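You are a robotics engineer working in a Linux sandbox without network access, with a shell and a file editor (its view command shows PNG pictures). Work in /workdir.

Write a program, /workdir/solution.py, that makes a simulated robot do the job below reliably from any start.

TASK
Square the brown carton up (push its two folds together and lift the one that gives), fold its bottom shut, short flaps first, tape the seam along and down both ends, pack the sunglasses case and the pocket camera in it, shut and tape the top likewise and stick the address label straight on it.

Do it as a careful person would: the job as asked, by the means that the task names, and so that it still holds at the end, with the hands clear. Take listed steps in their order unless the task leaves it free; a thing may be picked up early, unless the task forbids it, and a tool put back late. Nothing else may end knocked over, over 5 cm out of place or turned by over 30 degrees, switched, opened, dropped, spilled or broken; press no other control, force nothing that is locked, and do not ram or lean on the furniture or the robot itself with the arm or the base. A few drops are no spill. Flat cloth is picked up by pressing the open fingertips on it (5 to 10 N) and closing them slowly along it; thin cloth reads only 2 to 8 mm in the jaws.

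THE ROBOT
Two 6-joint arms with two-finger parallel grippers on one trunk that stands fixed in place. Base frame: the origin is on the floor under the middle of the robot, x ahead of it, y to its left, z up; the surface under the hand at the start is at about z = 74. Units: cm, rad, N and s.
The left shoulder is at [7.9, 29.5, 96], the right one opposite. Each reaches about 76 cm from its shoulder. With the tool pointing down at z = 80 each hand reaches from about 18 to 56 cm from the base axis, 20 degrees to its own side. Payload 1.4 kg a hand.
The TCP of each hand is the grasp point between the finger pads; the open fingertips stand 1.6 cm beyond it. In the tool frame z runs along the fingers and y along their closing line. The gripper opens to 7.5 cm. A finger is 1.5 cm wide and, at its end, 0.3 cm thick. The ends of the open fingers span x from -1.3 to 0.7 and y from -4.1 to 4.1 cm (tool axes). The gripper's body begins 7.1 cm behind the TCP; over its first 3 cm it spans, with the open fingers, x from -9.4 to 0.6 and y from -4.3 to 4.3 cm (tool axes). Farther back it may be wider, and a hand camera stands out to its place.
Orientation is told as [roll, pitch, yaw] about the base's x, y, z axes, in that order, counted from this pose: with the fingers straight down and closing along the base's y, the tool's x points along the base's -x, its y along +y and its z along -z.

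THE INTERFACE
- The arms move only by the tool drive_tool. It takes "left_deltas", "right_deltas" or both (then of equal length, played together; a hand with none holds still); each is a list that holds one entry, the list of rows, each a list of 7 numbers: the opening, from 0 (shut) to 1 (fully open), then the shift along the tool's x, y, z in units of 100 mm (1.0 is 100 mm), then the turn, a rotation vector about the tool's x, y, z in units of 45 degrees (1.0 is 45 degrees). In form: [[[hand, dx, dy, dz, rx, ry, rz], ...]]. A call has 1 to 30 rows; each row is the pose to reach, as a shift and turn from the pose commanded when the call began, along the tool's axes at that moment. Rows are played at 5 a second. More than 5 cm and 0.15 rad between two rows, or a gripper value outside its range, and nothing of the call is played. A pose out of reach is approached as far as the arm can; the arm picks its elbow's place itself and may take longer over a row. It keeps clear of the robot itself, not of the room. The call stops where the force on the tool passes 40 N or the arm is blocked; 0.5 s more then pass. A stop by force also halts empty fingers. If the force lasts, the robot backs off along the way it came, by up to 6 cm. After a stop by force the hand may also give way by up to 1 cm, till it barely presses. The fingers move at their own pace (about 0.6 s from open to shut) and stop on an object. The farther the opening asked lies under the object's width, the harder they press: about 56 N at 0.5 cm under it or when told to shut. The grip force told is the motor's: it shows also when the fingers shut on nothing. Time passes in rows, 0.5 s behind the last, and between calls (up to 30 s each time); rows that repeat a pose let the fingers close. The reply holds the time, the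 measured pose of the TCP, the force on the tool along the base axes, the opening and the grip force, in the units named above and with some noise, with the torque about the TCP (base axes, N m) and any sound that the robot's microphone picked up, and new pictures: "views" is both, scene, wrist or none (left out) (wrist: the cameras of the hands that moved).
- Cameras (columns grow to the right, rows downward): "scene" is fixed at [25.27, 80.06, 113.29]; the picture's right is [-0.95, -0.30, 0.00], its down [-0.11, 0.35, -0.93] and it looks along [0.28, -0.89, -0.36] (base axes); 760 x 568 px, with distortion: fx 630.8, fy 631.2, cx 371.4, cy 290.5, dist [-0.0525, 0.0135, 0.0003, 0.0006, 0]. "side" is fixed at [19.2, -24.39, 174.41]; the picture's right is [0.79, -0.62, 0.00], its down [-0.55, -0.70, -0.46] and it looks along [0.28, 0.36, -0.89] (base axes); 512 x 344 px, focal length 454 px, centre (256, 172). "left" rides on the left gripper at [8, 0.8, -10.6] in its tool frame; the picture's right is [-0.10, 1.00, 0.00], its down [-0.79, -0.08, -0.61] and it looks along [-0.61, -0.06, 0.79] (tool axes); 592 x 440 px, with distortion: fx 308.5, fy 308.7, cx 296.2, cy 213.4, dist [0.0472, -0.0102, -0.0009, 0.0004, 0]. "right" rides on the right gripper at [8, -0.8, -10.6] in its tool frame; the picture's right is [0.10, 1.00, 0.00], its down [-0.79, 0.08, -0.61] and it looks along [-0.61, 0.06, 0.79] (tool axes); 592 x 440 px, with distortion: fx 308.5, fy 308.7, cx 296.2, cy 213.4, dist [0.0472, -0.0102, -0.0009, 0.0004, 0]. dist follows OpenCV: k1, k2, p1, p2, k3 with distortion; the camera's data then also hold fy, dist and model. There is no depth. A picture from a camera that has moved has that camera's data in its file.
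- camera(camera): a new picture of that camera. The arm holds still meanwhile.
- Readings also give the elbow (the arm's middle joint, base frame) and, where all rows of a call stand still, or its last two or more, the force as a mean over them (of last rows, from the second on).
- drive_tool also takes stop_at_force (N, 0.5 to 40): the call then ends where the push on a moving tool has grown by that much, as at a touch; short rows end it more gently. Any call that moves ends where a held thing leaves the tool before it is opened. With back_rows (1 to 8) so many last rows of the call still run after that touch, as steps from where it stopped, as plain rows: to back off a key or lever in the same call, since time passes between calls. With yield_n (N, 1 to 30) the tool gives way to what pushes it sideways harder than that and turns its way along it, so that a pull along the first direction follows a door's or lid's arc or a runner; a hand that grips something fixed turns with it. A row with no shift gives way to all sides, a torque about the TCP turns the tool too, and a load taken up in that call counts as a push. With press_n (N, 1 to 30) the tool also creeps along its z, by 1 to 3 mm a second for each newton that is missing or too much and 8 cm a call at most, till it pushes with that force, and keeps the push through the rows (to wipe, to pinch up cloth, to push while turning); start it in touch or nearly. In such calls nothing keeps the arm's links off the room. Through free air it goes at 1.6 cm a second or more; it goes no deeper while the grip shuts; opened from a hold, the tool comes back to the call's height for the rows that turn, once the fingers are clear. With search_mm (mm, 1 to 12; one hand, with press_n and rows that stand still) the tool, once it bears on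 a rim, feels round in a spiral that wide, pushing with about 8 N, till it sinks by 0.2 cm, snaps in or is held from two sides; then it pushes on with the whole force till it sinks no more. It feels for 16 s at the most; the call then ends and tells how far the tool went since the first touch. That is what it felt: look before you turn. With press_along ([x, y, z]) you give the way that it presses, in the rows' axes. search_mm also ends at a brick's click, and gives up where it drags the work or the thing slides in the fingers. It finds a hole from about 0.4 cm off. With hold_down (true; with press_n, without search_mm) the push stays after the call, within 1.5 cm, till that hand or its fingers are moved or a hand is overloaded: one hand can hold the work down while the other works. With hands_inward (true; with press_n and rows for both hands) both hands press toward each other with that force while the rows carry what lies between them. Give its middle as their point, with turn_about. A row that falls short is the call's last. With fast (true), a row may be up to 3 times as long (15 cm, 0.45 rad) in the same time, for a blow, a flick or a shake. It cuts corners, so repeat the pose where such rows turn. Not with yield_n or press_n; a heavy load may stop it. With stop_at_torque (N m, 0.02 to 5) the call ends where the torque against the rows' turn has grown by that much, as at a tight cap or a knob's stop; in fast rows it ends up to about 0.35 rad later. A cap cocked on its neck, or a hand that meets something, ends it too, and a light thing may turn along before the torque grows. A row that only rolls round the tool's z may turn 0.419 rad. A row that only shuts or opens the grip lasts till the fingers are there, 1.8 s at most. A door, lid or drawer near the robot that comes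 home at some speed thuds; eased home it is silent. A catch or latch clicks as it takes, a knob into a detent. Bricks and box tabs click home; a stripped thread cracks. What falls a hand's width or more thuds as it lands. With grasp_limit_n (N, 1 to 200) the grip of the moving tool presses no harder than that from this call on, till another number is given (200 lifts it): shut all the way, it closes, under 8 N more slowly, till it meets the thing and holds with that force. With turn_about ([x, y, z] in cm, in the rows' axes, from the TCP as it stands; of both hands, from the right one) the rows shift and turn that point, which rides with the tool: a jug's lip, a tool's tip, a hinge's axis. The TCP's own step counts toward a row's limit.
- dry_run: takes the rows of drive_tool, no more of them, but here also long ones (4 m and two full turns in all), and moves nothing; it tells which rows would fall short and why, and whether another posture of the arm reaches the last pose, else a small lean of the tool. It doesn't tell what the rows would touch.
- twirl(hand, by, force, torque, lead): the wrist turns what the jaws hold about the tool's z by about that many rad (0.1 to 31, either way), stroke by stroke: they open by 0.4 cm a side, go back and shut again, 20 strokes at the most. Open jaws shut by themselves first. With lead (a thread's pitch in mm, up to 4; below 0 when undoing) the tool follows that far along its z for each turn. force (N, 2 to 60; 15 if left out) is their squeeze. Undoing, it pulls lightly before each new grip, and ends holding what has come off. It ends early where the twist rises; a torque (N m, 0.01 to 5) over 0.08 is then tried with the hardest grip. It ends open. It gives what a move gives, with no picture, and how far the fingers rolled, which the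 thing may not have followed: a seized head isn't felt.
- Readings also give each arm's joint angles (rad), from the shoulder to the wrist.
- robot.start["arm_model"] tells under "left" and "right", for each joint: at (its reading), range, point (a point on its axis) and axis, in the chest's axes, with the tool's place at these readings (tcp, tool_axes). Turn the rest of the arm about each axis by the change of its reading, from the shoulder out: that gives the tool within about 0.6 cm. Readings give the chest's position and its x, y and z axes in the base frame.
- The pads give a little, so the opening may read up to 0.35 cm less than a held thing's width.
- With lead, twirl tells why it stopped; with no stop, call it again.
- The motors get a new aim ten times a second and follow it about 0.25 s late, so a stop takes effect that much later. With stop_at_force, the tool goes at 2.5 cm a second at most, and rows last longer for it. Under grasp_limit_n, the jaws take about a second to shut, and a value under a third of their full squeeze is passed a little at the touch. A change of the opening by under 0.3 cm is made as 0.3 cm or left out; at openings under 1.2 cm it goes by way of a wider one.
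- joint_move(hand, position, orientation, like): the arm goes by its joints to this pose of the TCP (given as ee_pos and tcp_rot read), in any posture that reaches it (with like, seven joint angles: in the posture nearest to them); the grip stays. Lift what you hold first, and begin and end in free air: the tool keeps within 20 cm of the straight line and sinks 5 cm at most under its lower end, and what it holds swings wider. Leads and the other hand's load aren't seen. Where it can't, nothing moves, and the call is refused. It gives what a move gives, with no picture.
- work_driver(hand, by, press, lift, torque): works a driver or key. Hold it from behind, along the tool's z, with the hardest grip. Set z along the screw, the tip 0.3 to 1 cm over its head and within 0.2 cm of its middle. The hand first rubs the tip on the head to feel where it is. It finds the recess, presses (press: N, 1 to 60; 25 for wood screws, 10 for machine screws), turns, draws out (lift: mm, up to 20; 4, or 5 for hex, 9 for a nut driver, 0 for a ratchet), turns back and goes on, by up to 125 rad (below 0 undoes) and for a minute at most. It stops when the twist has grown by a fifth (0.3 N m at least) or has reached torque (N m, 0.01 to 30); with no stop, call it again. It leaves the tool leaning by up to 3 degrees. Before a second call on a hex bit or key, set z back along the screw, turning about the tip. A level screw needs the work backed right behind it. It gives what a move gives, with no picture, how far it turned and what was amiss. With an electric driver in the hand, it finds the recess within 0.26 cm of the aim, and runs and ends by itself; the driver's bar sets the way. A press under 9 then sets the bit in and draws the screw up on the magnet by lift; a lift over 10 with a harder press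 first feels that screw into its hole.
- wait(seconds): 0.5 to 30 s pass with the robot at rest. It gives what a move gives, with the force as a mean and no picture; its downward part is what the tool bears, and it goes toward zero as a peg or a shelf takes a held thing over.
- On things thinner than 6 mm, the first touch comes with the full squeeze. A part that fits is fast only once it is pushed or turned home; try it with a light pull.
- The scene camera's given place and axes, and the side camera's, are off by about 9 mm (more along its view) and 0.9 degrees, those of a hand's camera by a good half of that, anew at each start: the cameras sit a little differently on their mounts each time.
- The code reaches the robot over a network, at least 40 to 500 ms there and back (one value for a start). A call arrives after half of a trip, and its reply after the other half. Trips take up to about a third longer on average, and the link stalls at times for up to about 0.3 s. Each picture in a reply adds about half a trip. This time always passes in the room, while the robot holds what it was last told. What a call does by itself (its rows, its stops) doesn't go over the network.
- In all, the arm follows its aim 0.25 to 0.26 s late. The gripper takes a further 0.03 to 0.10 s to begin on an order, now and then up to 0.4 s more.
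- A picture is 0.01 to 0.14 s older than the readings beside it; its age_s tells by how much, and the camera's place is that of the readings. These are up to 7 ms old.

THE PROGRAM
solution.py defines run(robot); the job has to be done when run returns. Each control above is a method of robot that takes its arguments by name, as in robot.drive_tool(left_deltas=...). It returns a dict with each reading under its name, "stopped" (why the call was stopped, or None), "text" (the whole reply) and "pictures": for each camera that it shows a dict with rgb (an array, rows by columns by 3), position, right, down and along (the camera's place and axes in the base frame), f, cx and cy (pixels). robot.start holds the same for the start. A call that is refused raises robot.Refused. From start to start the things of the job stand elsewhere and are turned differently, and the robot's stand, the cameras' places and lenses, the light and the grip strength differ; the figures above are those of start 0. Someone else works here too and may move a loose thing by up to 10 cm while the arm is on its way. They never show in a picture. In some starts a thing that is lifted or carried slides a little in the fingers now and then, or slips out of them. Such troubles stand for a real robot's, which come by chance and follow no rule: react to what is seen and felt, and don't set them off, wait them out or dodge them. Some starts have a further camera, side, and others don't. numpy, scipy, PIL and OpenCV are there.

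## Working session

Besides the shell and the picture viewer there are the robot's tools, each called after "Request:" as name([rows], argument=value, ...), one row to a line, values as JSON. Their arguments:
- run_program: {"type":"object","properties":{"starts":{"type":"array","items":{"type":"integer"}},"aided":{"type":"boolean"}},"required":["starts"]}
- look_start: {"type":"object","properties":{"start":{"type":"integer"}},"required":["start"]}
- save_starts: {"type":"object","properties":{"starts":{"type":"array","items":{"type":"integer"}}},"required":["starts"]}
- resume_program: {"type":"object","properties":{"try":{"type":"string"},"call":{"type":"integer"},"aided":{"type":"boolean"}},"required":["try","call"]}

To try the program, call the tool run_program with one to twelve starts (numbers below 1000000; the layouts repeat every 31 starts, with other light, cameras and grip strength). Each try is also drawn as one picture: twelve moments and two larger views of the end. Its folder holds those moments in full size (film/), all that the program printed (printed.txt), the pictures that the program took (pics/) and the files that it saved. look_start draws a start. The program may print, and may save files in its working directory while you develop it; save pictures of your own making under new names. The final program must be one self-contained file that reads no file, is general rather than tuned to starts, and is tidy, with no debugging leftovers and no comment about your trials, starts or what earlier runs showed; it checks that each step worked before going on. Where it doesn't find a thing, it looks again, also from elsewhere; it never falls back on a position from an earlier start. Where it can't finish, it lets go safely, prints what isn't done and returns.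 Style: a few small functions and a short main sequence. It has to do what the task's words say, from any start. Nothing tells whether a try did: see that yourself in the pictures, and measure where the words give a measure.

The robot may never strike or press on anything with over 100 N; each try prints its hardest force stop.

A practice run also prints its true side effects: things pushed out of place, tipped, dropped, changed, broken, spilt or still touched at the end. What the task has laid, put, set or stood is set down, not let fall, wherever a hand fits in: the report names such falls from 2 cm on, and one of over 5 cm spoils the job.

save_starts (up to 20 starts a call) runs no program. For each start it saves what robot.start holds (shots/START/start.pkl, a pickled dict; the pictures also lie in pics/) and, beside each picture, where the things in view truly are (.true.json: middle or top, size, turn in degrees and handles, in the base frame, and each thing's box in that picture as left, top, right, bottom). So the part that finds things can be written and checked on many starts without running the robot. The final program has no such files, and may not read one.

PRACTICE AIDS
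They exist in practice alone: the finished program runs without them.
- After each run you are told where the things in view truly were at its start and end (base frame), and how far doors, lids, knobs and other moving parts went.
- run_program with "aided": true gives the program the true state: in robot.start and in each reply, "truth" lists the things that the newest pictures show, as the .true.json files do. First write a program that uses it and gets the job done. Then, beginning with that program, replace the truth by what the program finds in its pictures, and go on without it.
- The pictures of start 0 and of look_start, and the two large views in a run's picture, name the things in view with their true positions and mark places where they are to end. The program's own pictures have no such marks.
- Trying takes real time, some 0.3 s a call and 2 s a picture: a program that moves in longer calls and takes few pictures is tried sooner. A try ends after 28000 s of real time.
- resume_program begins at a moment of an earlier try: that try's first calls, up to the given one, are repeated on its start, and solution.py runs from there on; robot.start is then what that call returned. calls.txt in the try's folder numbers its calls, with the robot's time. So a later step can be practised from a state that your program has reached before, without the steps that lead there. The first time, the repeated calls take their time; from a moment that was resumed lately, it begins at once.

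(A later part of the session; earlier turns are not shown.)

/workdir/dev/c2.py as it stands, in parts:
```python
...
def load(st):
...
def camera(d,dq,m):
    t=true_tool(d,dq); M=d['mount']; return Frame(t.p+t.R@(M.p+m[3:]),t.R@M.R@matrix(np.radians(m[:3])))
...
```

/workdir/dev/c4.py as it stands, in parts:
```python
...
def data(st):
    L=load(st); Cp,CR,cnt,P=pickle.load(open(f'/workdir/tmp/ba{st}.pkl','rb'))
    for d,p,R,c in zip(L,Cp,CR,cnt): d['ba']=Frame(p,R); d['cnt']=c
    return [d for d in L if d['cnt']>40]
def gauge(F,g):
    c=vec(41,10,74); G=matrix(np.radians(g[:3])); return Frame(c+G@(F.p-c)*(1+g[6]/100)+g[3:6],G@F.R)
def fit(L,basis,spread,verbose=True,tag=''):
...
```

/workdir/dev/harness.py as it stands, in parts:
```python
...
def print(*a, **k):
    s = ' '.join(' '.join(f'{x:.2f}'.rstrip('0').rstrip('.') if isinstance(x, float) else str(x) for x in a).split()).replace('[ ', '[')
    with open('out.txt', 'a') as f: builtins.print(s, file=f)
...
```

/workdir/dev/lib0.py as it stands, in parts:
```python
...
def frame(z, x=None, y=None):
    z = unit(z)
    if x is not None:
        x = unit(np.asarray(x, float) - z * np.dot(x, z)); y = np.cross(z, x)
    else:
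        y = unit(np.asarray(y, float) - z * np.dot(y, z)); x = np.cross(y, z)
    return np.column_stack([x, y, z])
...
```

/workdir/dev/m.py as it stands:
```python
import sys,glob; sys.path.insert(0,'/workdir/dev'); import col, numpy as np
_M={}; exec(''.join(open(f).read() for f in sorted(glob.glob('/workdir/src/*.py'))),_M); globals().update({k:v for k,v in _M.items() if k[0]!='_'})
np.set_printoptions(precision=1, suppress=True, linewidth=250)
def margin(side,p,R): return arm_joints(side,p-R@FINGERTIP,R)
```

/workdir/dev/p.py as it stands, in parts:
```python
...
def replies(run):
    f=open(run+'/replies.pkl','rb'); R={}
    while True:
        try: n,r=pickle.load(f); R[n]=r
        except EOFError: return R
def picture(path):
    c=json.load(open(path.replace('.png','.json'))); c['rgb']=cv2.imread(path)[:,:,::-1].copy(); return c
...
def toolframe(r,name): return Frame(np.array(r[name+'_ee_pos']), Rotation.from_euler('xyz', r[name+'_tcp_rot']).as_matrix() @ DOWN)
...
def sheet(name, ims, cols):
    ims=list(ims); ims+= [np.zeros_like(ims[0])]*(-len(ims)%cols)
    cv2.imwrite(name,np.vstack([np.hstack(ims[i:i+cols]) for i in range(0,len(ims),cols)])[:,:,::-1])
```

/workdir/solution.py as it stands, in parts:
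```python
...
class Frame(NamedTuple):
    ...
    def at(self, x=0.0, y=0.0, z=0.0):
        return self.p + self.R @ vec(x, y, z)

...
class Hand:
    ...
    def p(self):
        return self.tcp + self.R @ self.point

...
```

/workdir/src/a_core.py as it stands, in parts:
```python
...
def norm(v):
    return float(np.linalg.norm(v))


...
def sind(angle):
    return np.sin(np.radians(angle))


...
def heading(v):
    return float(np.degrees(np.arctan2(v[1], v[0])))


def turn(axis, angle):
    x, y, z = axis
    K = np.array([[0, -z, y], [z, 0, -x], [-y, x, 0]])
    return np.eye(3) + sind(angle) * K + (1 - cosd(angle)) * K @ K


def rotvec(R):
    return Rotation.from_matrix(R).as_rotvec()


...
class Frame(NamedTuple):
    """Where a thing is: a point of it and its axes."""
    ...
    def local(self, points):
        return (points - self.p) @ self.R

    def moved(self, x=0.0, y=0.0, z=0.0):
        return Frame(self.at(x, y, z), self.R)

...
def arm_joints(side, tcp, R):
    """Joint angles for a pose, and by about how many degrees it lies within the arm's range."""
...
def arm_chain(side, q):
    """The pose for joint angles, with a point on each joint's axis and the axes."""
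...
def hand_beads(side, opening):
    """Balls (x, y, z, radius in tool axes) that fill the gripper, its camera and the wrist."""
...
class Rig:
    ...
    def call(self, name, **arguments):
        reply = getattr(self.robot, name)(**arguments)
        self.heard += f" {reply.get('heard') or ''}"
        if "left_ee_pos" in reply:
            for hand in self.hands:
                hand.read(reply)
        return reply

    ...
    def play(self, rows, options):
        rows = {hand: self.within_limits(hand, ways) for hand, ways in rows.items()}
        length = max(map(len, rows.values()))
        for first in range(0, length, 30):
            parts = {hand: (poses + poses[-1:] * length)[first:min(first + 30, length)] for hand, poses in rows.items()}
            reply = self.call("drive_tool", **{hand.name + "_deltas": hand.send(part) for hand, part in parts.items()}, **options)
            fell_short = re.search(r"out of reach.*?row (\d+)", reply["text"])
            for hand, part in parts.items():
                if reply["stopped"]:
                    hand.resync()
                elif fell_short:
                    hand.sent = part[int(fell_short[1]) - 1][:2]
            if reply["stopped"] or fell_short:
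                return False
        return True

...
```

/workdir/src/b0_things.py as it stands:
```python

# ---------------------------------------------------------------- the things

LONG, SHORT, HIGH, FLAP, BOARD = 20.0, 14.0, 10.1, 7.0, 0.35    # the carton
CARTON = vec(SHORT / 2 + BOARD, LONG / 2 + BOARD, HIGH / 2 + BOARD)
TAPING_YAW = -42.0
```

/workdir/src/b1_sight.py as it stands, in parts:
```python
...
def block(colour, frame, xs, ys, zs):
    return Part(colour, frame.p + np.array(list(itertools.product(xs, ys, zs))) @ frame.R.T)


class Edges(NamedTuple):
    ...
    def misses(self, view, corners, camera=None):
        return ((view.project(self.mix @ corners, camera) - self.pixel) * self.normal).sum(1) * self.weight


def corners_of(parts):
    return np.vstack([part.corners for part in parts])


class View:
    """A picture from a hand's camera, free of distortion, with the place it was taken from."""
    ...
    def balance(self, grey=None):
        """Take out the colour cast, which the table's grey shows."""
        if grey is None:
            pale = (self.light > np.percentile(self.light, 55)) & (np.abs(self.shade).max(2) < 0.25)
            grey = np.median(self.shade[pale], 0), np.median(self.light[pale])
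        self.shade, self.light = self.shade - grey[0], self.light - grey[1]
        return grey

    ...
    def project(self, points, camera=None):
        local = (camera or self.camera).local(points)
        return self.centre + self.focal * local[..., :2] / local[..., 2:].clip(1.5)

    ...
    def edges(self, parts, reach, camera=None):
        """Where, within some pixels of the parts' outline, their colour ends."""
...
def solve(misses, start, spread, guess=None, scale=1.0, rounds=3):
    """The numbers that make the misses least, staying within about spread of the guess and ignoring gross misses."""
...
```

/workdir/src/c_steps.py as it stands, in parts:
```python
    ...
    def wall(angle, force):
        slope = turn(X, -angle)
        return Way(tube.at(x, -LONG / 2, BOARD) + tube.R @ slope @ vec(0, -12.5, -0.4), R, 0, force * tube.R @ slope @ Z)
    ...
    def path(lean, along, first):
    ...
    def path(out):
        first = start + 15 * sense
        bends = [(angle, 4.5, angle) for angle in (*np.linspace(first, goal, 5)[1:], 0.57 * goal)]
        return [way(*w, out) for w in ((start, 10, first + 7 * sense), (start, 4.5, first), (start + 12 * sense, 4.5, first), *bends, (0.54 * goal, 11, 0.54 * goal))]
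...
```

```bash
cd /workdir/dev; cat > c5.py <<'E'
from c4 import *
np.set_printoptions(precision=1,formatter={'float':lambda x:f'{x:5.1f}'})
for st,side in ((26,-1),(26,1)):
    L=[d for d in data(st) if d['side']==side]; print(st,side,'q | rot err in tool axes | in arm plane axes | pos err in arm plane axes')
    for d in sorted(L,key=lambda d:d['q'][5]):
        w=np.degrees(rotvec(d['ba'].R@d['cam'].R.T)); A=turn(Z,d['q'][0])
        print(' '.join(f'{x:4.0f}' for x in d['q']),'|',w@d['t'].R,w@A,(d['ba'].p-d['cam'].p)@A,d['n'])
E
python3 c5.py
```

```text
26 -1 q | rot err in tool axes | in arm plane axes | pos err in arm plane axes
  70   29   49   86  -21  -96 | [ -3.4   1.2  -0.8] [  0.3  -3.0   2.1] [  0.5   1.6   0.4] 114
  38   20   61   80   16  -92 | [ -3.7   0.7  -2.9] [ -0.1  -4.3   1.8] [  0.6   0.7   0.9] 117
  75   28   56   81  -27  -89 | [ -2.9   1.3   0.0] [  0.9  -2.6   1.6] [  0.8   1.5   0.0] 112
  41   35   49   79   12  -65 | [ -3.8  -0.3  -2.0] [  0.9  -3.9   1.5] [  0.6   0.4   0.3] 119
  66   34   54   75  -21  -59 | [ -3.3  -0.0  -0.2] [  1.2  -2.6   1.6] [  0.7   1.3  -0.1] 110
  32    2   95   55   23  -40 | [ -3.5  -0.4  -1.6] [  1.9  -3.0   1.6] [  0.3   0.4   0.3] 121
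  78  -12  124   31  -30  -18 | [ -2.2  -3.0   0.8] [  0.3  -3.4   1.6] [  1.1   0.8  -0.3] 105
  74   -2   99   55  -25  -15 | [ -2.4  -2.2   0.7] [  1.3  -2.8   1.3] [  0.8   1.3  -0.4] 107
  40  -18   83   93    0    0 | [ -2.3  -3.0  -0.8] [  1.8  -3.0   1.6] [  0.3   0.5   0.3] 124
  40  -18   83   93    0    0 | [ -2.5  -3.1  -1.0] [  1.9  -3.1   1.9] [  0.3   0.7  -0.0] 126
  40  -18   83   93    0    0 | [ -0.8  -3.9  -1.2] [  0.3  -3.9   1.4] [ -0.5  -0.1  -0.3] 128
  40  -18   83   93    0    0 | [ -1.7  -3.2  -0.6] [  1.4  -3.1   1.2] [ -0.1  -0.1  -0.1] 131
  40  -18   83   93    0    0 | [ -1.7  -2.6  -0.4] [  1.4  -2.6   1.0] [ -0.5   0.2   0.0] 133
  40  -18   83   93    0    0 | [ -1.6  -2.9  -0.8] [  1.2  -2.9   1.3] [ -0.9   0.2  -0.0] 135
  40  -18   83   93    0    0 | [  0.2  -4.0  -1.2] [ -0.6  -4.0   1.0] [ -1.3   0.1  -0.4] 138
  40  -18   83   93    0    0 | [ -0.1  -4.1  -0.8] [ -0.1  -4.1   0.8] [ -0.7  -0.3  -0.7] 140
  40  -18   83   93    0    0 | [  0.3  -4.6  -1.2] [ -0.7  -4.6   1.0] [ -0.2  -0.3  -0.7] 142
  40  -18   83   93    0    0 | [  1.2  -4.4  -1.6] [ -1.7  -4.4   1.1] [  0.8   0.2   0.5] 145
  68   19   66   76  -19   47 | [  4.3  -1.9  -0.4] [ -2.0  -4.1   1.2] [  0.8  -0.2  -0.1] 88
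  35  -40  138   36   16   50 | [  2.1  -3.8  -1.5] [  0.9  -4.3   1.3] [  0.8   0.7  -0.4] 98
  80   17   64   84  -31   52 | [  4.3  -1.1   0.4] [ -2.1  -3.7   1.3] [  0.3  -0.2  -0.2] 91
  80    6  102   46  -34   53 | [  4.0  -1.6   0.4] [ -1.9  -3.7   1.3] [  0.4  -0.3  -0.3] 93
  84  -10  115   45  -37   59 | [  4.6  -0.6   0.1] [ -2.8  -3.4   1.2] [  0.4  -0.3  -0.6] 95
  66   30   59   73  -17   75 | [  4.8   0.8  -0.3] [ -2.4  -4.1   0.9] [  0.2  -0.4  -0.6] 86
26 1 q | rot err in tool axes | in arm plane axes | pos err in arm plane axes
  -2    6   91   76  -23  -83 | [ -0.3   0.5  -5.3] [  0.0   1.9   5.0] [ -0.1  -0.1   0.1] 66
 -25   30   53   98   -3  -58 | [ -0.2  -0.2  -4.8] [  0.2  -0.0   4.8] [  0.1  -0.0  -0.4] 59
 -46   15   72   91   17  -47 | [  0.7   1.2  -4.5] [  0.2  -0.0   4.7] [  0.2  -0.2  -0.3] 54
 -20   23   61   95   -6  -40 | [ -0.5  -0.3  -4.7] [  0.2  -0.1   4.7] [  0.1  -0.2  -0.3] 57
 -54  -29  105   84   21  -36 | [  2.2   1.0  -4.2] [ -2.7   0.4   4.0] [  0.2  -0.4   0.1] 43
 -54   23   60  101   24  -27 | [  1.3   1.3  -4.4] [ -0.1  -0.1   4.8] [  0.0   0.1  -0.3] 52
 -67    7   83   94   32  -21 | [  3.4   0.6  -3.4] [ -2.8  -0.2   4.0] [  0.3  -0.3   0.1] 45
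 -65   13   72  101   30   -6 | [  3.3   1.4  -3.3] [ -2.8  -0.1   4.0] [  0.3  -0.3   0.1] 47
 -64   13   71  101   29   -6 | [  2.2   1.8  -3.6] [ -1.6   0.0   4.3] [ -0.1  -0.2  -0.2] 50
 -30   29   58   94    4   -5 | [  0.6   1.0  -4.7] [ -0.5   0.7   4.7] [ -0.1   0.2  -0.3] 61
  24  -18   81   95    1    1 | [ -2.9   1.3  -4.6] [  1.0   1.2   5.3] [  0.1  -0.2   0.1] 71
  24  -18   81   95    1    1 | [ -3.1   1.6  -4.2] [  1.3   1.6   5.1] [  0.4  -0.6   0.3] 74
  24  -18   81   95    1    1 | [ -1.6   3.1  -4.3] [ -0.2   3.1   4.7] [ -0.3   0.2  -0.2] 76
  24  -18   81   95    1    1 | [ -0.8   3.2  -4.1] [ -0.8   3.1   4.2] [ -0.2   0.2  -0.4] 79
 -31  -37  118   70    5    4 | [  0.8   2.1  -4.9] [ -3.2   1.6   4.0] [  0.5   0.4   0.2] 35
 -54   -4   70  101    9    4 | [ -0.2   1.8  -5.3] [ -1.1   0.9   5.4] [ -0.4   0.1  -0.1] 69
 -31  -43  123   68    5    4 | [  1.0   2.0  -4.9] [ -3.7   1.5   3.7] [  0.6  -0.2   0.6] 38
 -31  -43  123   68    5    4 | [ -0.4   1.8  -4.6] [ -2.3   1.4   4.2] [  0.1  -0.4   0.1] 40
 -21   31   50  101   -2   34 | [  0.2   1.3  -4.8] [ -0.7   1.1   4.8] [ -0.2  -0.4  -0.1] 64
 -31    3   80   87    6   41 | [ -1.2   1.9  -4.6] [ -1.2   1.8   4.6] [  0.4  -0.5   0.3] 19
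   0  -33  125   61  -21   44 | [ -1.9  -0.4  -5.3] [ -0.7   2.8   4.8] [  0.9  -0.1   0.2] 33
 -54   -4   88   87   22   50 | [ -1.7   2.7  -4.2] [ -1.7   1.2   4.8] [  0.6  -0.0   0.3] 21
 -66   -4   91   90   30   79 | [ -2.9   1.5  -4.0] [ -1.3   0.7   4.9] [  0.4   0.1  -0.0] 23
 -22    3   78   89   -2   96 | [ -2.3   0.7  -4.8] [ -1.8   2.4   4.5] [  0.8   0.1   0.1] 28
 -24   -6   81   90   -1  102 | [ -0.8  -1.3  -4.9] [ -0.1   1.2   5.0] [  0.6  -0.1  -0.2] 26
  -8  -18  101   78  -14  103 | [ -1.4  -0.9  -5.3] [ -1.1   2.7   4.7] [  0.9   0.0   0.2] 31
```

```bash
cd /workdir/dev; python3 - <<'E'
from p import *
R=replies('/workdir/runs/059_start26'); print(len(R), [n for n in R if 'taken' in R[n]])
print(sorted(int(os.path.basename(f)[:3]) for f in glob.glob('/workdir/runs/059_start26/pics/*.png')))
for n in range(66,82): print(n,R[n].get('left_ee_pos'),R[n].get('left_joint angles'))
E
sed -n 66,82p ../runs/059_start26/calls.txt | cut -c1-100
```

```text
123 [3, 4, 6, 7, 9, 10, 12, 13, 14, 17, 19, 21, 23, 25, 27, 29, 31, 33, 35, 37, 39, 41, 43, 45, 47, 49, 51, 53, 55, 57, 59, 61, 63, 65, 67, 72, 74, 76, 78, 80, 82, 84, 86, 88, 90, 92, 94, 96, 98, 100, 102, 104, 106, 108, 110, 112, 114, 116, 118, 120, 122]
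[0, 0, 0, 0, 3, 4, 7, 8, 10, 11, 13, 14, 15, 19, 21, 23, 26, 28, 31, 33, 35, 38, 40, 43, 45, 47, 50, 52, 54, 57, 59, 61, 64, 66, 69, 71, 74, 76, 79, 86, 88, 91, 93, 95, 98, 100, 103, 105, 107, 110, 112, 114, 117, 119, 121, 124, 126, 128, 131, 133, 135, 138, 140, 142, 145]
66 [30.81, 24.78, 95.67] [0.236, -0.473, 0.0, 2.344, 0.806, 1.36, -1.361]
67 None None
68 [22.28, 11.61, 108.23] [0.941, -0.065, 0.0, 1.463, 1.518, 1.73, 0.07]
69 [22.27, 11.6, 108.23] [0.941, -0.065, 0.0, 1.463, 1.518, 1.73, 0.07]
70 [25.35, 38.89, 108.53] [-0.421, -0.312, 0.0, 1.656, 1.415, 1.588, 0.009]
71 [25.32, 38.91, 108.53] [-0.421, -0.314, 0.0, 1.656, 1.415, 1.59, 0.009]
72 None None
73 [25.32, 38.91, 108.53] [-0.421, -0.314, 0.0, 1.656, 1.415, 1.59, 0.009]
74 None None
75 [25.32, 38.91, 108.53] [-0.421, -0.314, 0.0, 1.656, 1.415, 1.59, 0.009]
76 None None
77 [25.32, 38.91, 108.53] [-0.421, -0.314, 0.0, 1.656, 1.415, 1.59, 0.009]
78 None None
79 [25.32, 38.91, 108.53] [-0.421, -0.314, 0.0, 1.656, 1.415, 1.59, 0.009]
80 None None
81 [25.32, 38.91, 108.53] [-0.421, -0.314, 0.0, 1.656, 1.415, 1.59, 0.009]
66 78.7 s drive_tool
67 78.9 s camera
68 81.3 s drive_tool
69 82.9 s wait
70 85.7 s drive_tool
71 89.7 s drive_tool
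72 89.9 s camera
73 92.5 s drive_tool
74 92.6 s camera
75 95.1 s drive_tool
76 95.2 s camera
77 97.4 s drive_tool
78 97.6 s camera
79 99.6 s drive_tool
80 99.8 s camera
81 102.6 s drive_tool
82 102.8 s camera
```

```bash
cd /workdir/dev; cat >> p.py <<'E'
def shots(run):
    """(call, camera name, file, last readings) for each camera call of a run"""
    R=replies(run); files=[f for f in sorted(glob.glob(run+'/pics/*.png'), key=lambda f:(int(os.path.basename(f).split('_')[0]),os.path.getmtime(f))) if not os.path.basename(f).startswith('000')]
    calls=[n for n in R if 'taken' in R[n]]; assert len(calls)==len(files),(len(calls),len(files))
    return [(n,f.split('_')[-1][:-4],f,R[max([k for k in R if k<n and 'left_ee_pos' in R[k]] or [n])]) for n,f in zip(calls,files)]
E
python3 - <<'E'
from p import *
D=pickle.load(open('/workdir/tmp/cal.pkl','rb'))
for st in (3,15,26):
    for n,name,f,r in shots(f'/workdir/runs/059_start{st}'):
        k=(st,name,int(os.path.basename(f)[:3]))
        if k in D: D[k]['tool']=tuple(toolframe(r,name))
pickle.dump(D,open('/workdir/tmp/cal.pkl','wb'))
E
python3 c4.py
```

```text
== start 3 25
off 1 rms [0.12 0.08 0.16 0.08 0.07 0.07] [-0.09  0.13 -0.04  0.21  0.09 -0.28] [-0.12  0.28 -0.55  0.59  0.97  3.13]
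   gauge [-0.2   0.29  0.24 -0.   -0.13 -0.02 -1.15]
off+g 1 rms [0.12 0.07 0.15 0.08 0.06 0.07]
off+b 1 rms [0.09 0.09 0.08 0.06 0.04 0.07]
off+sg 1 rms [0.1  0.08 0.16 0.09 0.07 0.07]
off+sin 1 rms [0.09 0.07 0.1  0.08 0.07 0.08]
off+sin2 1 rms [0.08 0.08 0.1  0.07 0.07 0.07]
== start 15 48
off 1 rms [0.15 0.12 0.14 0.08 0.11 0.17] [ 0.3   0.2   0.21 -0.7  -0.24  0.12] [-0.68  0.05 -0.2  -0.22 -0.1   0.92]
off -1 rms [0.1  0.06 0.16 0.06 0.1  0.07] [-0.19 -0.18 -0.04 -0.51  0.13 -0.16] [-1.43  0.12  0.13  1.71  1.2  -3.82]
   gauge [-0.03  0.33 -0.93 -0.1  -0.29  0.04 -0.74]
off+g 1 rms [0.12 0.12 0.12 0.09 0.08 0.12]
off+g -1 rms [0.06 0.06 0.16 0.07 0.08 0.06]
off+b 1 rms [0.15 0.13 0.09 0.08 0.1  0.16]
off+b -1 rms [0.1  0.06 0.11 0.06 0.09 0.08]
off+sg 1 rms [0.06 0.06 0.12 0.08 0.1  0.16]
off+sg -1 rms [0.1  0.06 0.15 0.06 0.11 0.08]
off+sin 1 rms [0.07 0.09 0.1  0.07 0.08 0.11]
off+sin -1 rms [0.05 0.05 0.16 0.06 0.07 0.06]
off+sin2 1 rms [0.07 0.08 0.1  0.08 0.07 0.11]
off+sin2 -1 rms [0.05 0.05 0.14 0.06 0.06 0.06]
== start 26 50
off 1 rms [0.08 0.11 0.14 0.07 0.08 0.1 ] [ 0.05  0.58  0.13 -0.01  0.42 -0.02] [ 2.41  0.95 -0.42  1.55 -1.37  3.71]
off -1 rms [0.11 0.17 0.14 0.07 0.06 0.11] [-0.71 -0.01  0.17 -0.67 -0.48  0.1 ] [ 1.34 -0.06  0.43 -3.4   0.89  1.21]
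   gauge [-0.2   0.5   1.34 -0.07  0.95 -0.15  0.  ]
off+g 1 rms [0.06 0.09 0.12 0.07 0.07 0.07]
off+g -1 rms [0.08 0.09 0.15 0.08 0.07 0.08]
off+b 1 rms [0.06 0.09 0.1  0.06 0.06 0.09]
off+b -1 rms [0.13 0.16 0.12 0.06 0.06 0.12]
off+sg 1 rms [0.06 0.09 0.12 0.07 0.08 0.08]
off+sg -1 rms [0.11 0.12 0.14 0.07 0.07 0.14]
off+sin 1 rms [0.05 0.09 0.1  0.06 0.07 0.07]
off+sin -1 rms [0.11 0.07 0.13 0.08 0.07 0.08]
off+sin2 1 rms [0.05 0.09 0.09 0.05 0.07 0.07]
off+sin2 -1 rms [0.05 0.07 0.13 0.08 0.06 0.08]
```

```bash
cd /workdir/dev
cat > c6.py <<'E'
from c4 import *
def ortho(views,frame,xr,yr,s=30):
    U,W=np.meshgrid(np.arange(yr[1]*s,yr[0]*s,-1)/s,np.arange(xr[1]*s,xr[0]*s,-1)/s); P=frame.p+W[...,None]*frame.R[:,0]+U[...,None]*frame.R[:,1]; A=[]
    for v in views:
        px=np.float32(v.project(P)); im=cv2.remap(v.rgb,px[...,0],px[...,1],cv2.INTER_CUBIC).astype(np.float32); ok=cv2.remap(v.free,px[...,0],px[...,1],cv2.INTER_NEAREST)>0
        im[~ok]=np.nan; A.append(im)
    return np.uint8(np.nan_to_num(np.nanmean(A,0)))
def ticks(im,xr,yr,s=30):
    for a in range(int(np.ceil(yr[0])),int(yr[1])+1):
        for b in range(int(np.ceil(xr[0])),int(xr[1])+1): cv2.circle(im,(int((yr[1]-a)*s),int((xr[1]-b)*s)),2 if a%5==0 and b%5==0 else 1,(255,0,0) if a==b==0 else (0,0,255),-1)
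    return im
def good_views(st):
    L=data(st); x,r=fit(L,lambda d:I,[3]*6,False); V=[]
    for d in L:
        name='left' if d['side']>0 else 'right'; c=picture(f"/workdir/runs/059_start{st}/pics/{d['n']:03d}_{name}.png")
        g=x[:7].copy(); g[[2,3,4]]=0
        v=View(c,gauge(d['ba'],np.r_[0,0,0,0,0,0,x[6]])); v.side=d['side']; v.d=d; V.append(v)
    for s in (1,-1):
        G=[v for v in V if v.side==s]
        if not G: continue
        m=cv2.erode(np.uint8(np.percentile([v.rgb[...,1] for v in G],70,axis=0)>95),np.ones((7,7))); grey=None
        for v in G: v.free=m; grey=v.balance(grey); v.clear=np.float32(m)
    return V,L[0]['flat']
if __name__=='__main__':
    V,flat=good_views(26); top=[v for v in V if abs(heading((v.camera.p[2]-75,norm((v.camera.p-flat.at(0,-7))[:2]))))<38]; print(len(top))
    xr,yr=(-14,14),(-26,12)
    sheet('/workdir/tmp/m.png',[ticks(ortho(top,flat.moved(z=1.1),xr,yr,40),xr,yr,40)],1)
E
python3 c6.py 2>&1 | grep -v -i warn
```

```text
 1 rms [0.08 0.11 0.14 0.07 0.08 0.1 ]
 -1 rms [0.11 0.17 0.14 0.07 0.06 0.11]
21
```

View /workdir/tmp/m.png

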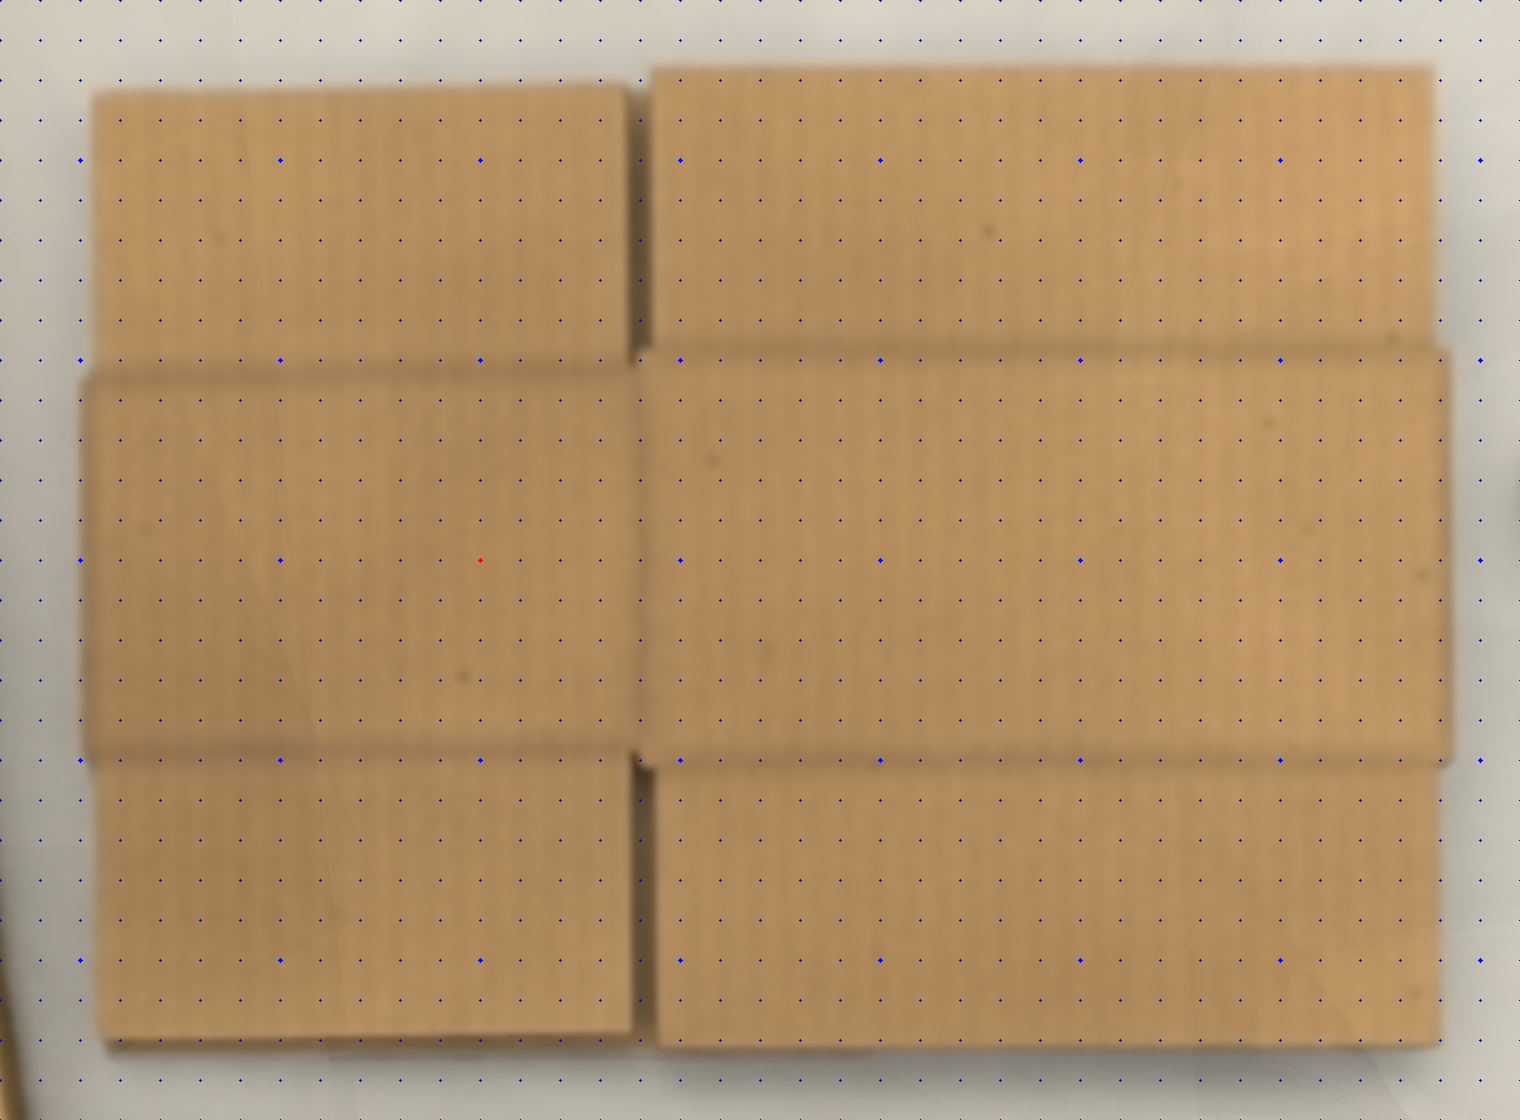

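```bash
cd /workdir; cat > src/b2_models.py <<'E'


def flat_parts(flat):
    """The flat carton's two layers. Its frame lies under the middle of the front wall."""
    def panel(y, z, slope, width, half, layer):
        frame = Frame(flat.at(0, y, z), flat.R @ turn(X, -slope))
        return [block("card", frame, (-half, half), (-width, 0), layer),
                block("card", frame, (-half - FLAP, half + FLAP), (SLOT - width, -SLOT), layer)]
    under, over, raised = (-BOARD, 0), (0, BOARD), BOARD + SHORT * sind(2)
    return (panel(LONG / 2, BOARD, 0, LONG, HIGH / 2, under) + panel(-LONG / 2, BOARD, 2, SHORT, HIGH / 2 - BOARD, under)
            + panel(LONG / 2, BOARD, 2, SHORT, HIGH / 2 - BOARD, over) + panel(LONG / 2 - SHORT, raised, 0, LONG, HIGH / 2, over))
E
sed -i 's/^LONG, SHORT, HIGH, FLAP, BOARD = .*/LONG, SHORT, HIGH, FLAP, BOARD, SLOT = 20.0, 14.0, 10.1, 7.0, 0.35, 0.3    # the carton/' src/b0_things.py
cat > dev/c7.py <<'E'
from c6 import *
import m
# dims and side residuals with BA poses
for st in (26,15):
    V,flat=good_views(st)
    def scene(x):
        m._M['SLOT'],m._M['FLAP']=0.3+x[7],7+x[8]
        return flat_parts(flat)
    def cam(v,x): return gauge(v.camera,x[:7])
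    x=np.zeros(9); sp=[1,1,1,1,1,1,2,.2,.2]
    for reach in (6,3,3):
        E=[v.edges(scene(x),reach,cam(v,x)) for v in V]
        def res(x): C=corners_of(scene(x)); return np.concatenate([e.misses(v,C,cam(v,x)) for e,v in zip(E,V)])
        x=solve(res,x,sp,np.zeros(9),scale=.5)
    r=res(x); w=np.concatenate([e.weight for e in E]); C=corners_of(scene(x)); print(st,x,'med',np.median(abs(r[w>0])),np.percentile(abs(r[w>0]),90))
    P=np.concatenate([flat.local(e.mix@C) for e in E]); 
    facing=np.concatenate([((v.project(e.mix@C-0.3*Z,cam(v,x))-v.project(e.mix@C,cam(v,x)))*e.normal).sum(1) for e,v in zip(E,V)])
    for name,k in (('near L',(P[:,0]<-11.5)&(P[:,1]>-4)),('near R',(P[:,0]<-11.5)&(P[:,1]<-4)),('far L',(P[:,0]>11.5)&(P[:,1]>-4)),('far R',(P[:,0]>11.5)&(P[:,1]<-4)),('left',P[:,1]>9.6),('right',P[:,1]<-23.6)):
        print('  ',name,*[f"{lab} n={(k&f&(w>0)).sum()} {np.percentile(r[k&f&(w>0)],(20,50,80))}" for lab,f in (('facing',facing>0.2),('away',facing<-0.2)) if (k&f&(w>0)).any()])
E
cd dev; time python3 c7.py
```

```text
 1 rms [0.08 0.11 0.14 0.07 0.08 0.1 ]
 -1 rms [0.11 0.17 0.14 0.07 0.06 0.11]
26 [-0.2  -0.28 -0.2  -0.04  0.07  0.05 -0.5   0.06 -0.02] med 0.3639414021072886 1.0106996493340017
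   near L facing n=341 [0.36 0.73 1.33] away n=158 [-0.57 -0.2   0.14]
   near R facing n=787 [-0.53  0.05  0.47] away n=237 [-0.77 -0.33  0.08]
   far L away n=1636 [-0.53  0.06  0.33]
   far R facing n=9 [0.7  0.83 0.96] away n=1158 [-0.15  0.    0.16]
   left away n=2280 [-0.81  0.03  0.42]
   right facing n=216 [-0.85  0.06  0.64] away n=1588 [-0.81  0.01  0.43]
 1 rms [0.15 0.12 0.14 0.08 0.11 0.17]
 -1 rms [0.1  0.06 0.16 0.06 0.1  0.07]
15 [-0.08 -0.31 -0.11  0.01  0.   -0.05  0.57  0.05  0.  ] med 0.37575958218869754 1.0519906777789858
   near L facing n=360 [0.23 0.65 1.18] away n=113 [-0.4  -0.12  0.22]
   near R facing n=958 [-0.58 -0.02  0.49] away n=241 [-0.76 -0.14  0.22]
   far L facing n=3 [0.28 0.64 1.44] away n=1272 [-0.47  0.07  0.46]
   far R facing n=10 [0.52 0.88 1.01] away n=1272 [-0.17  0.02  0.19]
   left facing n=109 [-0.05  0.27  1.14] away n=1754 [-0.82  0.01  0.46]
   right facing n=330 [-0.63  0.05  0.62] away n=1859 [-0.9  -0.01  0.37]
real	0m7.879s
user	0m7.608s
sys	0m0.550s
```

```bash
cd /workdir; sed -i 's/^LONG, SHORT, HIGH, FLAP, BOARD, SLOT = .*/LONG, SHORT, HIGH, FLAP, BOARD = 20.0, 14.0, 10.1, 7.0, 0.35    # the carton/' src/b0_things.py; sed -i 's/(SLOT - width, -SLOT)/(BOARD - width, -BOARD)/' src/b2_models.py; cd dev; python3 - <<'E'
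from p import *
for st in (3,26):
    R=replies(f'/workdir/runs/059_start{st}')
    for n,r in R.items():
        if 'out of reach' in r['text']:
            t=toolframe(r,'left'); q=arm_joints(1,t.p,t.R)[0]; B=hand_beads(1,7.5); W=B[:,:3]@t.R.T+t.p; _,_,P,A=arm_chain(1,q)
            print(st,n,'body' in r['text'],q.round(),'tcp',t.p,'cam',t.at(8.4,.8,-11.2),'elbow',P[2],'wrist',P[4],r['left_joint angles'])
E
cat ../src/d_taping.py
```

```text
3 56 True [-31. -42. 124.  65.   5.   4.] tcp [22.7 21.3 96.7] cam [ 11.   27.4 101.4] elbow [ -7.5  38.1 115.6] wrist [ 17.4  23.2 112.9] [0.538, -0.738, 0.0, 2.407, 0.888, 1.655, 0.068]
3 58 True [-31. -42. 124.  65.   5.   4.] tcp [22.7 21.3 96.7] cam [ 11.   27.5 101.4] elbow [ -7.5  38.  115.6] wrist [ 17.4  23.2 112.9] [0.536, -0.738, 0.0, 2.405, 0.888, 1.653, 0.068]
3 68 False [-33.   6.  63. 101.  -5. -21.] tcp [ 29.6  14.7 106.8] cam [ 24.4  23.6 116.3] elbow [  9.9  27.4 122.3] wrist [ 30.6  13.8 124. ] [0.581, 0.101, 0.0, 1.344, 1.531, 1.487, -0.36]
26 36 True [-31. -43. 123.  68.   5.   4.] tcp [21.9 21.8 97.2] cam [ 10.3  27.9 102.2] elbow [ -7.7  38.2 115.3] wrist [ 16.9  23.4 113.5] [0.541, -0.75, 0.0, 2.381, 0.951, 1.662, 0.072]
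26 38 True [-31. -43. 123.  68.   5.   4.] tcp [21.9 21.8 97.2] cam [ 10.3  27.9 102.2] elbow [ -7.7  38.2 115.3] wrist [ 16.9  23.4 113.5] [0.541, -0.75, 0.0, 2.381, 0.953, 1.66, 0.072]
26 40 True [-31. -43. 123.  68.   5.   4.] tcp [21.9 21.8 97.2] cam [ 10.3  27.9 102.2] elbow [ -7.7  38.2 115.3] wrist [ 16.9  23.4 113.5] [0.541, -0.75, 0.0, 2.381, 0.953, 1.66, 0.072]
26 46 False [-65.  13.  72. 101.  30.  -6.] tcp [ 25.1   9.8 103.2] cam [ 18.2  14.6 114.5] elbow [  9.3  23.  121.8] wrist [ 19.7   0.9 116.9] [1.131, 0.22, 0.0, 1.489, 1.529, 2.089, -0.101]
26 48 False [-64.  13.  71. 101.  29.  -6.] tcp [ 25.3   9.7 103.2] cam [ 18.5  14.5 114.5] elbow [  9.5  22.8 121.7] wrist [ 20.1   0.9 116.9] [1.121, 0.229, 0.0, 1.478, 1.529, 2.084, -0.101]
26 50 False [-54.  23.  60. 101.  24. -27.] tcp [ 31.5   9.3 101.5] cam [ 27.8  13.9 114.2] elbow [ 13.3  19.9 120.2] wrist [ 27.6   0.1 115.5] [0.946, 0.408, 0.0, 1.295, 1.529, 1.981, -0.48]
26 54 False [-33.   4.  67. 101.   7. -30.] tcp [ 31.   18.8 106.9] cam [ 25.7  26.4 117.5] elbow [  9.1  28.  122.3] wrist [ 29.9  14.6 123.5] [0.571, 0.063, 0.0, 1.401, 1.531, 1.686, -0.518]


# ---------------------------------------------------------------- the tape gun

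ROLL, ROLLER, HANDLE, GUN_WEIGHT = vec(4.1, 1.0, 0), vec(14.2, -5.1, 0), vec(-6, -1.7, -0.8), 4.9
ROLLER_RADIUS = 1.15
GUN_AXES = DOWN @ turn(Z, 180)    # in the hand that tapes with it


def handle_grip(gun, lean=None):
    """The grip for taping, or with a lean the one turned the other way round, for shifting the gun."""
    R = gun.R @ (GUN_AXES if lean is None else tool(0, lean))
    return Way(gun.at(*HANDLE) + R @ FINGERTIP, R, 5.5)


def grip_gun(job, grip):
    hand = job.rig.left
    approach(job, {hand: grip.shifted(7 * Z)}, 98)
    hand.move(grip, step=2, hold=1)
    hand.set_jaws(0, grasp_limit_n=200)
    job.note("gun gripped")
    hand.work_with(load=GUN_WEIGHT, load_at=grip.R.T @ (job.gun.at(1.2) - grip.p) + FINGERTIP)
    job.gun = None


def release_gun(job, gun, grip):
    hand = job.rig.left
    hand.settle(grip.jaws(0).shifted(0.8 * Z))
    hand.work_with()
    hand.move(grip.jaws(0), step=1, hold=1)
    hand.set_jaws(5.5)
    hand.move(hand.way.shifted(7 * Z))
    job.gun = gun
    job.note("gun released")
    withdraw(job, hand)


def parking_place(job):
    """Where the gun lies between uses: turned on its board so that the hand can take it for taping."""
    home = job.gun_home

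    def place(angle, nearer):
        R = turn(Z, angle)
        return Frame(home.at(*ROLL - nearer * X) - R @ ROLL, R)
    options = [(angle, nearer) for angle in (-55, -62, -70) for nearer in (6, 9, 12, 3)]
    return place(*easiest(options, lambda *option: job.rig.left.ease([handle_grip(place(*option))], [DECK])))


def shift_gun(job, goal):
    hand, gun = job.rig.left, job.find_gun()
    lean, = easiest([(10,), (20,), (30,), (40,)], lambda lean: hand.ease([handle_grip(gun, lean), handle_grip(goal, lean)]))
    grip_gun(job, handle_grip(gun, lean))
    hand.move(*(handle_grip(place, lean).jaws(0).shifted(1.2 * Z) for place in (gun, goal)), step=2)
    release_gun(job, goal, handle_grip(goal, lean))


def gun_way(box, along, height, slope, push=ZERO):
    """The roller's middle over the seam, with the handle leading at a slope. Heights count from the shut flaps."""
    forward, up = vec(0, -cosd(slope), -sind(slope)), vec(0, -sind(slope), cosd(slope))
    R = box.R @ np.column_stack([forward, up, -X]) @ GUN_AXES
    return Way(box.at(0, along, height + 0.45), R, 0, box.R @ push)


def roll(hand, box, along, height, slope, push=ZERO):
    """Move the roller, and tell how far along the seam and how high it has got."""
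    hand.move(gun_way(box, along, height, slope, push), step=1.2, hold=1, steer=0.5)
    hand.rig.job.note("roll", along, height, slope, box.local(hand.p) - 0.45 * Z)
    return box.local(hand.p)[1:] - (0, 0.45)


def roll_up_wall(hand, box):
    """Start a strip on the near wall and carry it over the edge. Tells where on the top it has got to."""
    wall = -LONG / 2 - BOARD - ROLLER_RADIUS
    hand.move(gun_way(box, 0, 4, 60), gun_way(box, wall - 2.5, 3.5, 80), gun_way(box, wall - 2.5, -4.5, 80), hold=1, steer=0.8)
    for _ in range(2):
        wall, _ = roll(hand, box, wall, -4.5, 80, 4 * Y)
    for height, force in ((-2.5, 4), (-0.8, 3), (2, 0)):
        roll(hand, box, wall, height, 80, force * Y)
    roll(hand, box, wall + 2.2, 2, 77)
    return wall + 2.2


def roll_along_top(hand, box, start, slope):
    """Lay tape from a start until the roller drops over the far edge. Tells where that wall is."""
    _, top = roll(hand, box, start, ROLLER_RADIUS, slope, -6 * Z)
    for along in np.linspace(start, 7, int((7 - start) / 3) + 2)[1:]:
        _, last = roll(hand, box, along, top, np.interp(along, (start, 7), (slope, 40)), -6 * Z)
    for along in range(8, 16):
        wall, height = roll(hand, box, along, top, 38, -6 * Z)
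        if height < last - 0.6 or MOCK and along == 11:
            return wall, last - ROLLER_RADIUS
    raise Trouble("the tape gun did not find the carton's far edge")


def roll_down_and_cut(hand, box, wall, top):
    roll(hand, box, wall + 0.3, top - 1.2, 33)
    for down in (1.5, 3, 4.8):
        wall, _ = roll(hand, box, wall, top - down, 30, -4 * Y)
    hand.rig.heard = ""
    for slope in (40, 48, 54, 60, 66):
        roll(hand, box, wall, top - 4.8, slope, -4 * Y)
        if "snap" in hand.rig.heard:
            break
    hand.move(gun_way(box, wall + 2.5, top - 4, 45), gun_way(box, wall + 2.5, 4, 45), step=2)


def hold_flaps(job, box):
    """Press both long flaps shut at the near end, a finger on each."""
    hand = job.rig.right
    way = Way(box.at(0, -7, 0.45), box.R @ tool(90, 45), 5.6)
    approach(job, {hand: way.shifted(7 * Z)})
    for height, force in ((2.5, 8), (0.7, 13), (0.2, 18)):
        hand.move(way.shifted(height * Z).pushing(-force * Z), step=1.2, hold=1, steer=0.7)
    job.note("flaps held")


def hold_beside_seam(job, box):
    """Pin the carton to the table, out of the gun's way."""
    hand = job.rig.right
    way = Way(box.at(5.7, 0, 0.45), box.R @ tool(135, 55, -75), 0)
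    hand.move(hand.way.pushing(ZERO).shifted(4 * Z), step=2)
    hand.move(way.shifted(4 * Z), hold=1, steer=0.8)
    for force in (6, 16):
        hand.move(way.pushing(-force * Z), step=1.2, hold=1, steer=0.7)
    job.note("held beside")


def tape_seam(job):
    """Tack the flaps shut with half a strip, then lay one strip from wall to wall."""
    rig, hand = job.rig, job.rig.left
    box, gun = job.find_upright(), job.find_gun()
    grip = handle_grip(gun)
    grip_gun(job, grip)
    hand.move(grip.jaws(0).shifted(10 * Z), step=2)
    hand.work_with(GUN_AXES.T @ (ROLLER - HANDLE), hand.load, hand.load_at)
    ready = gun_way(box, 14, 7, 35)
    rig.travel({hand: ready.shifted(box.R @ vec(-8, 0, 0))})
    hold_flaps(job, box)
    hand.move(ready, gun_way(box, -1, 4, 45), hold=1, steer=0.8)
    hand.move(gun_way(box, -1, 2.5, 45), hold=1, steer=0.8)
    job.snap("right", "scene")
    roll_down_and_cut(hand, box, *roll_along_top(hand, box, -1, 45))
    hold_beside_seam(job, box)
    start = roll_up_wall(hand, box)
    job.snap("right", "scene")
    roll_down_and_cut(hand, box, *roll_along_top(hand, box, start, 75))
    rig.right.move(rig.right.way.pushing(ZERO).shifted(4 * Z), step=2)
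    withdraw(job, rig.right)
    hand.move(ready.shifted(box.R @ vec(-8, 0, 0)))
    hand.work_with(FINGERTIP, hand.load, hand.load_at)
    rig.travel({hand: grip.jaws(0).shifted(10 * Z)})
    release_gun(job, gun, grip)
```

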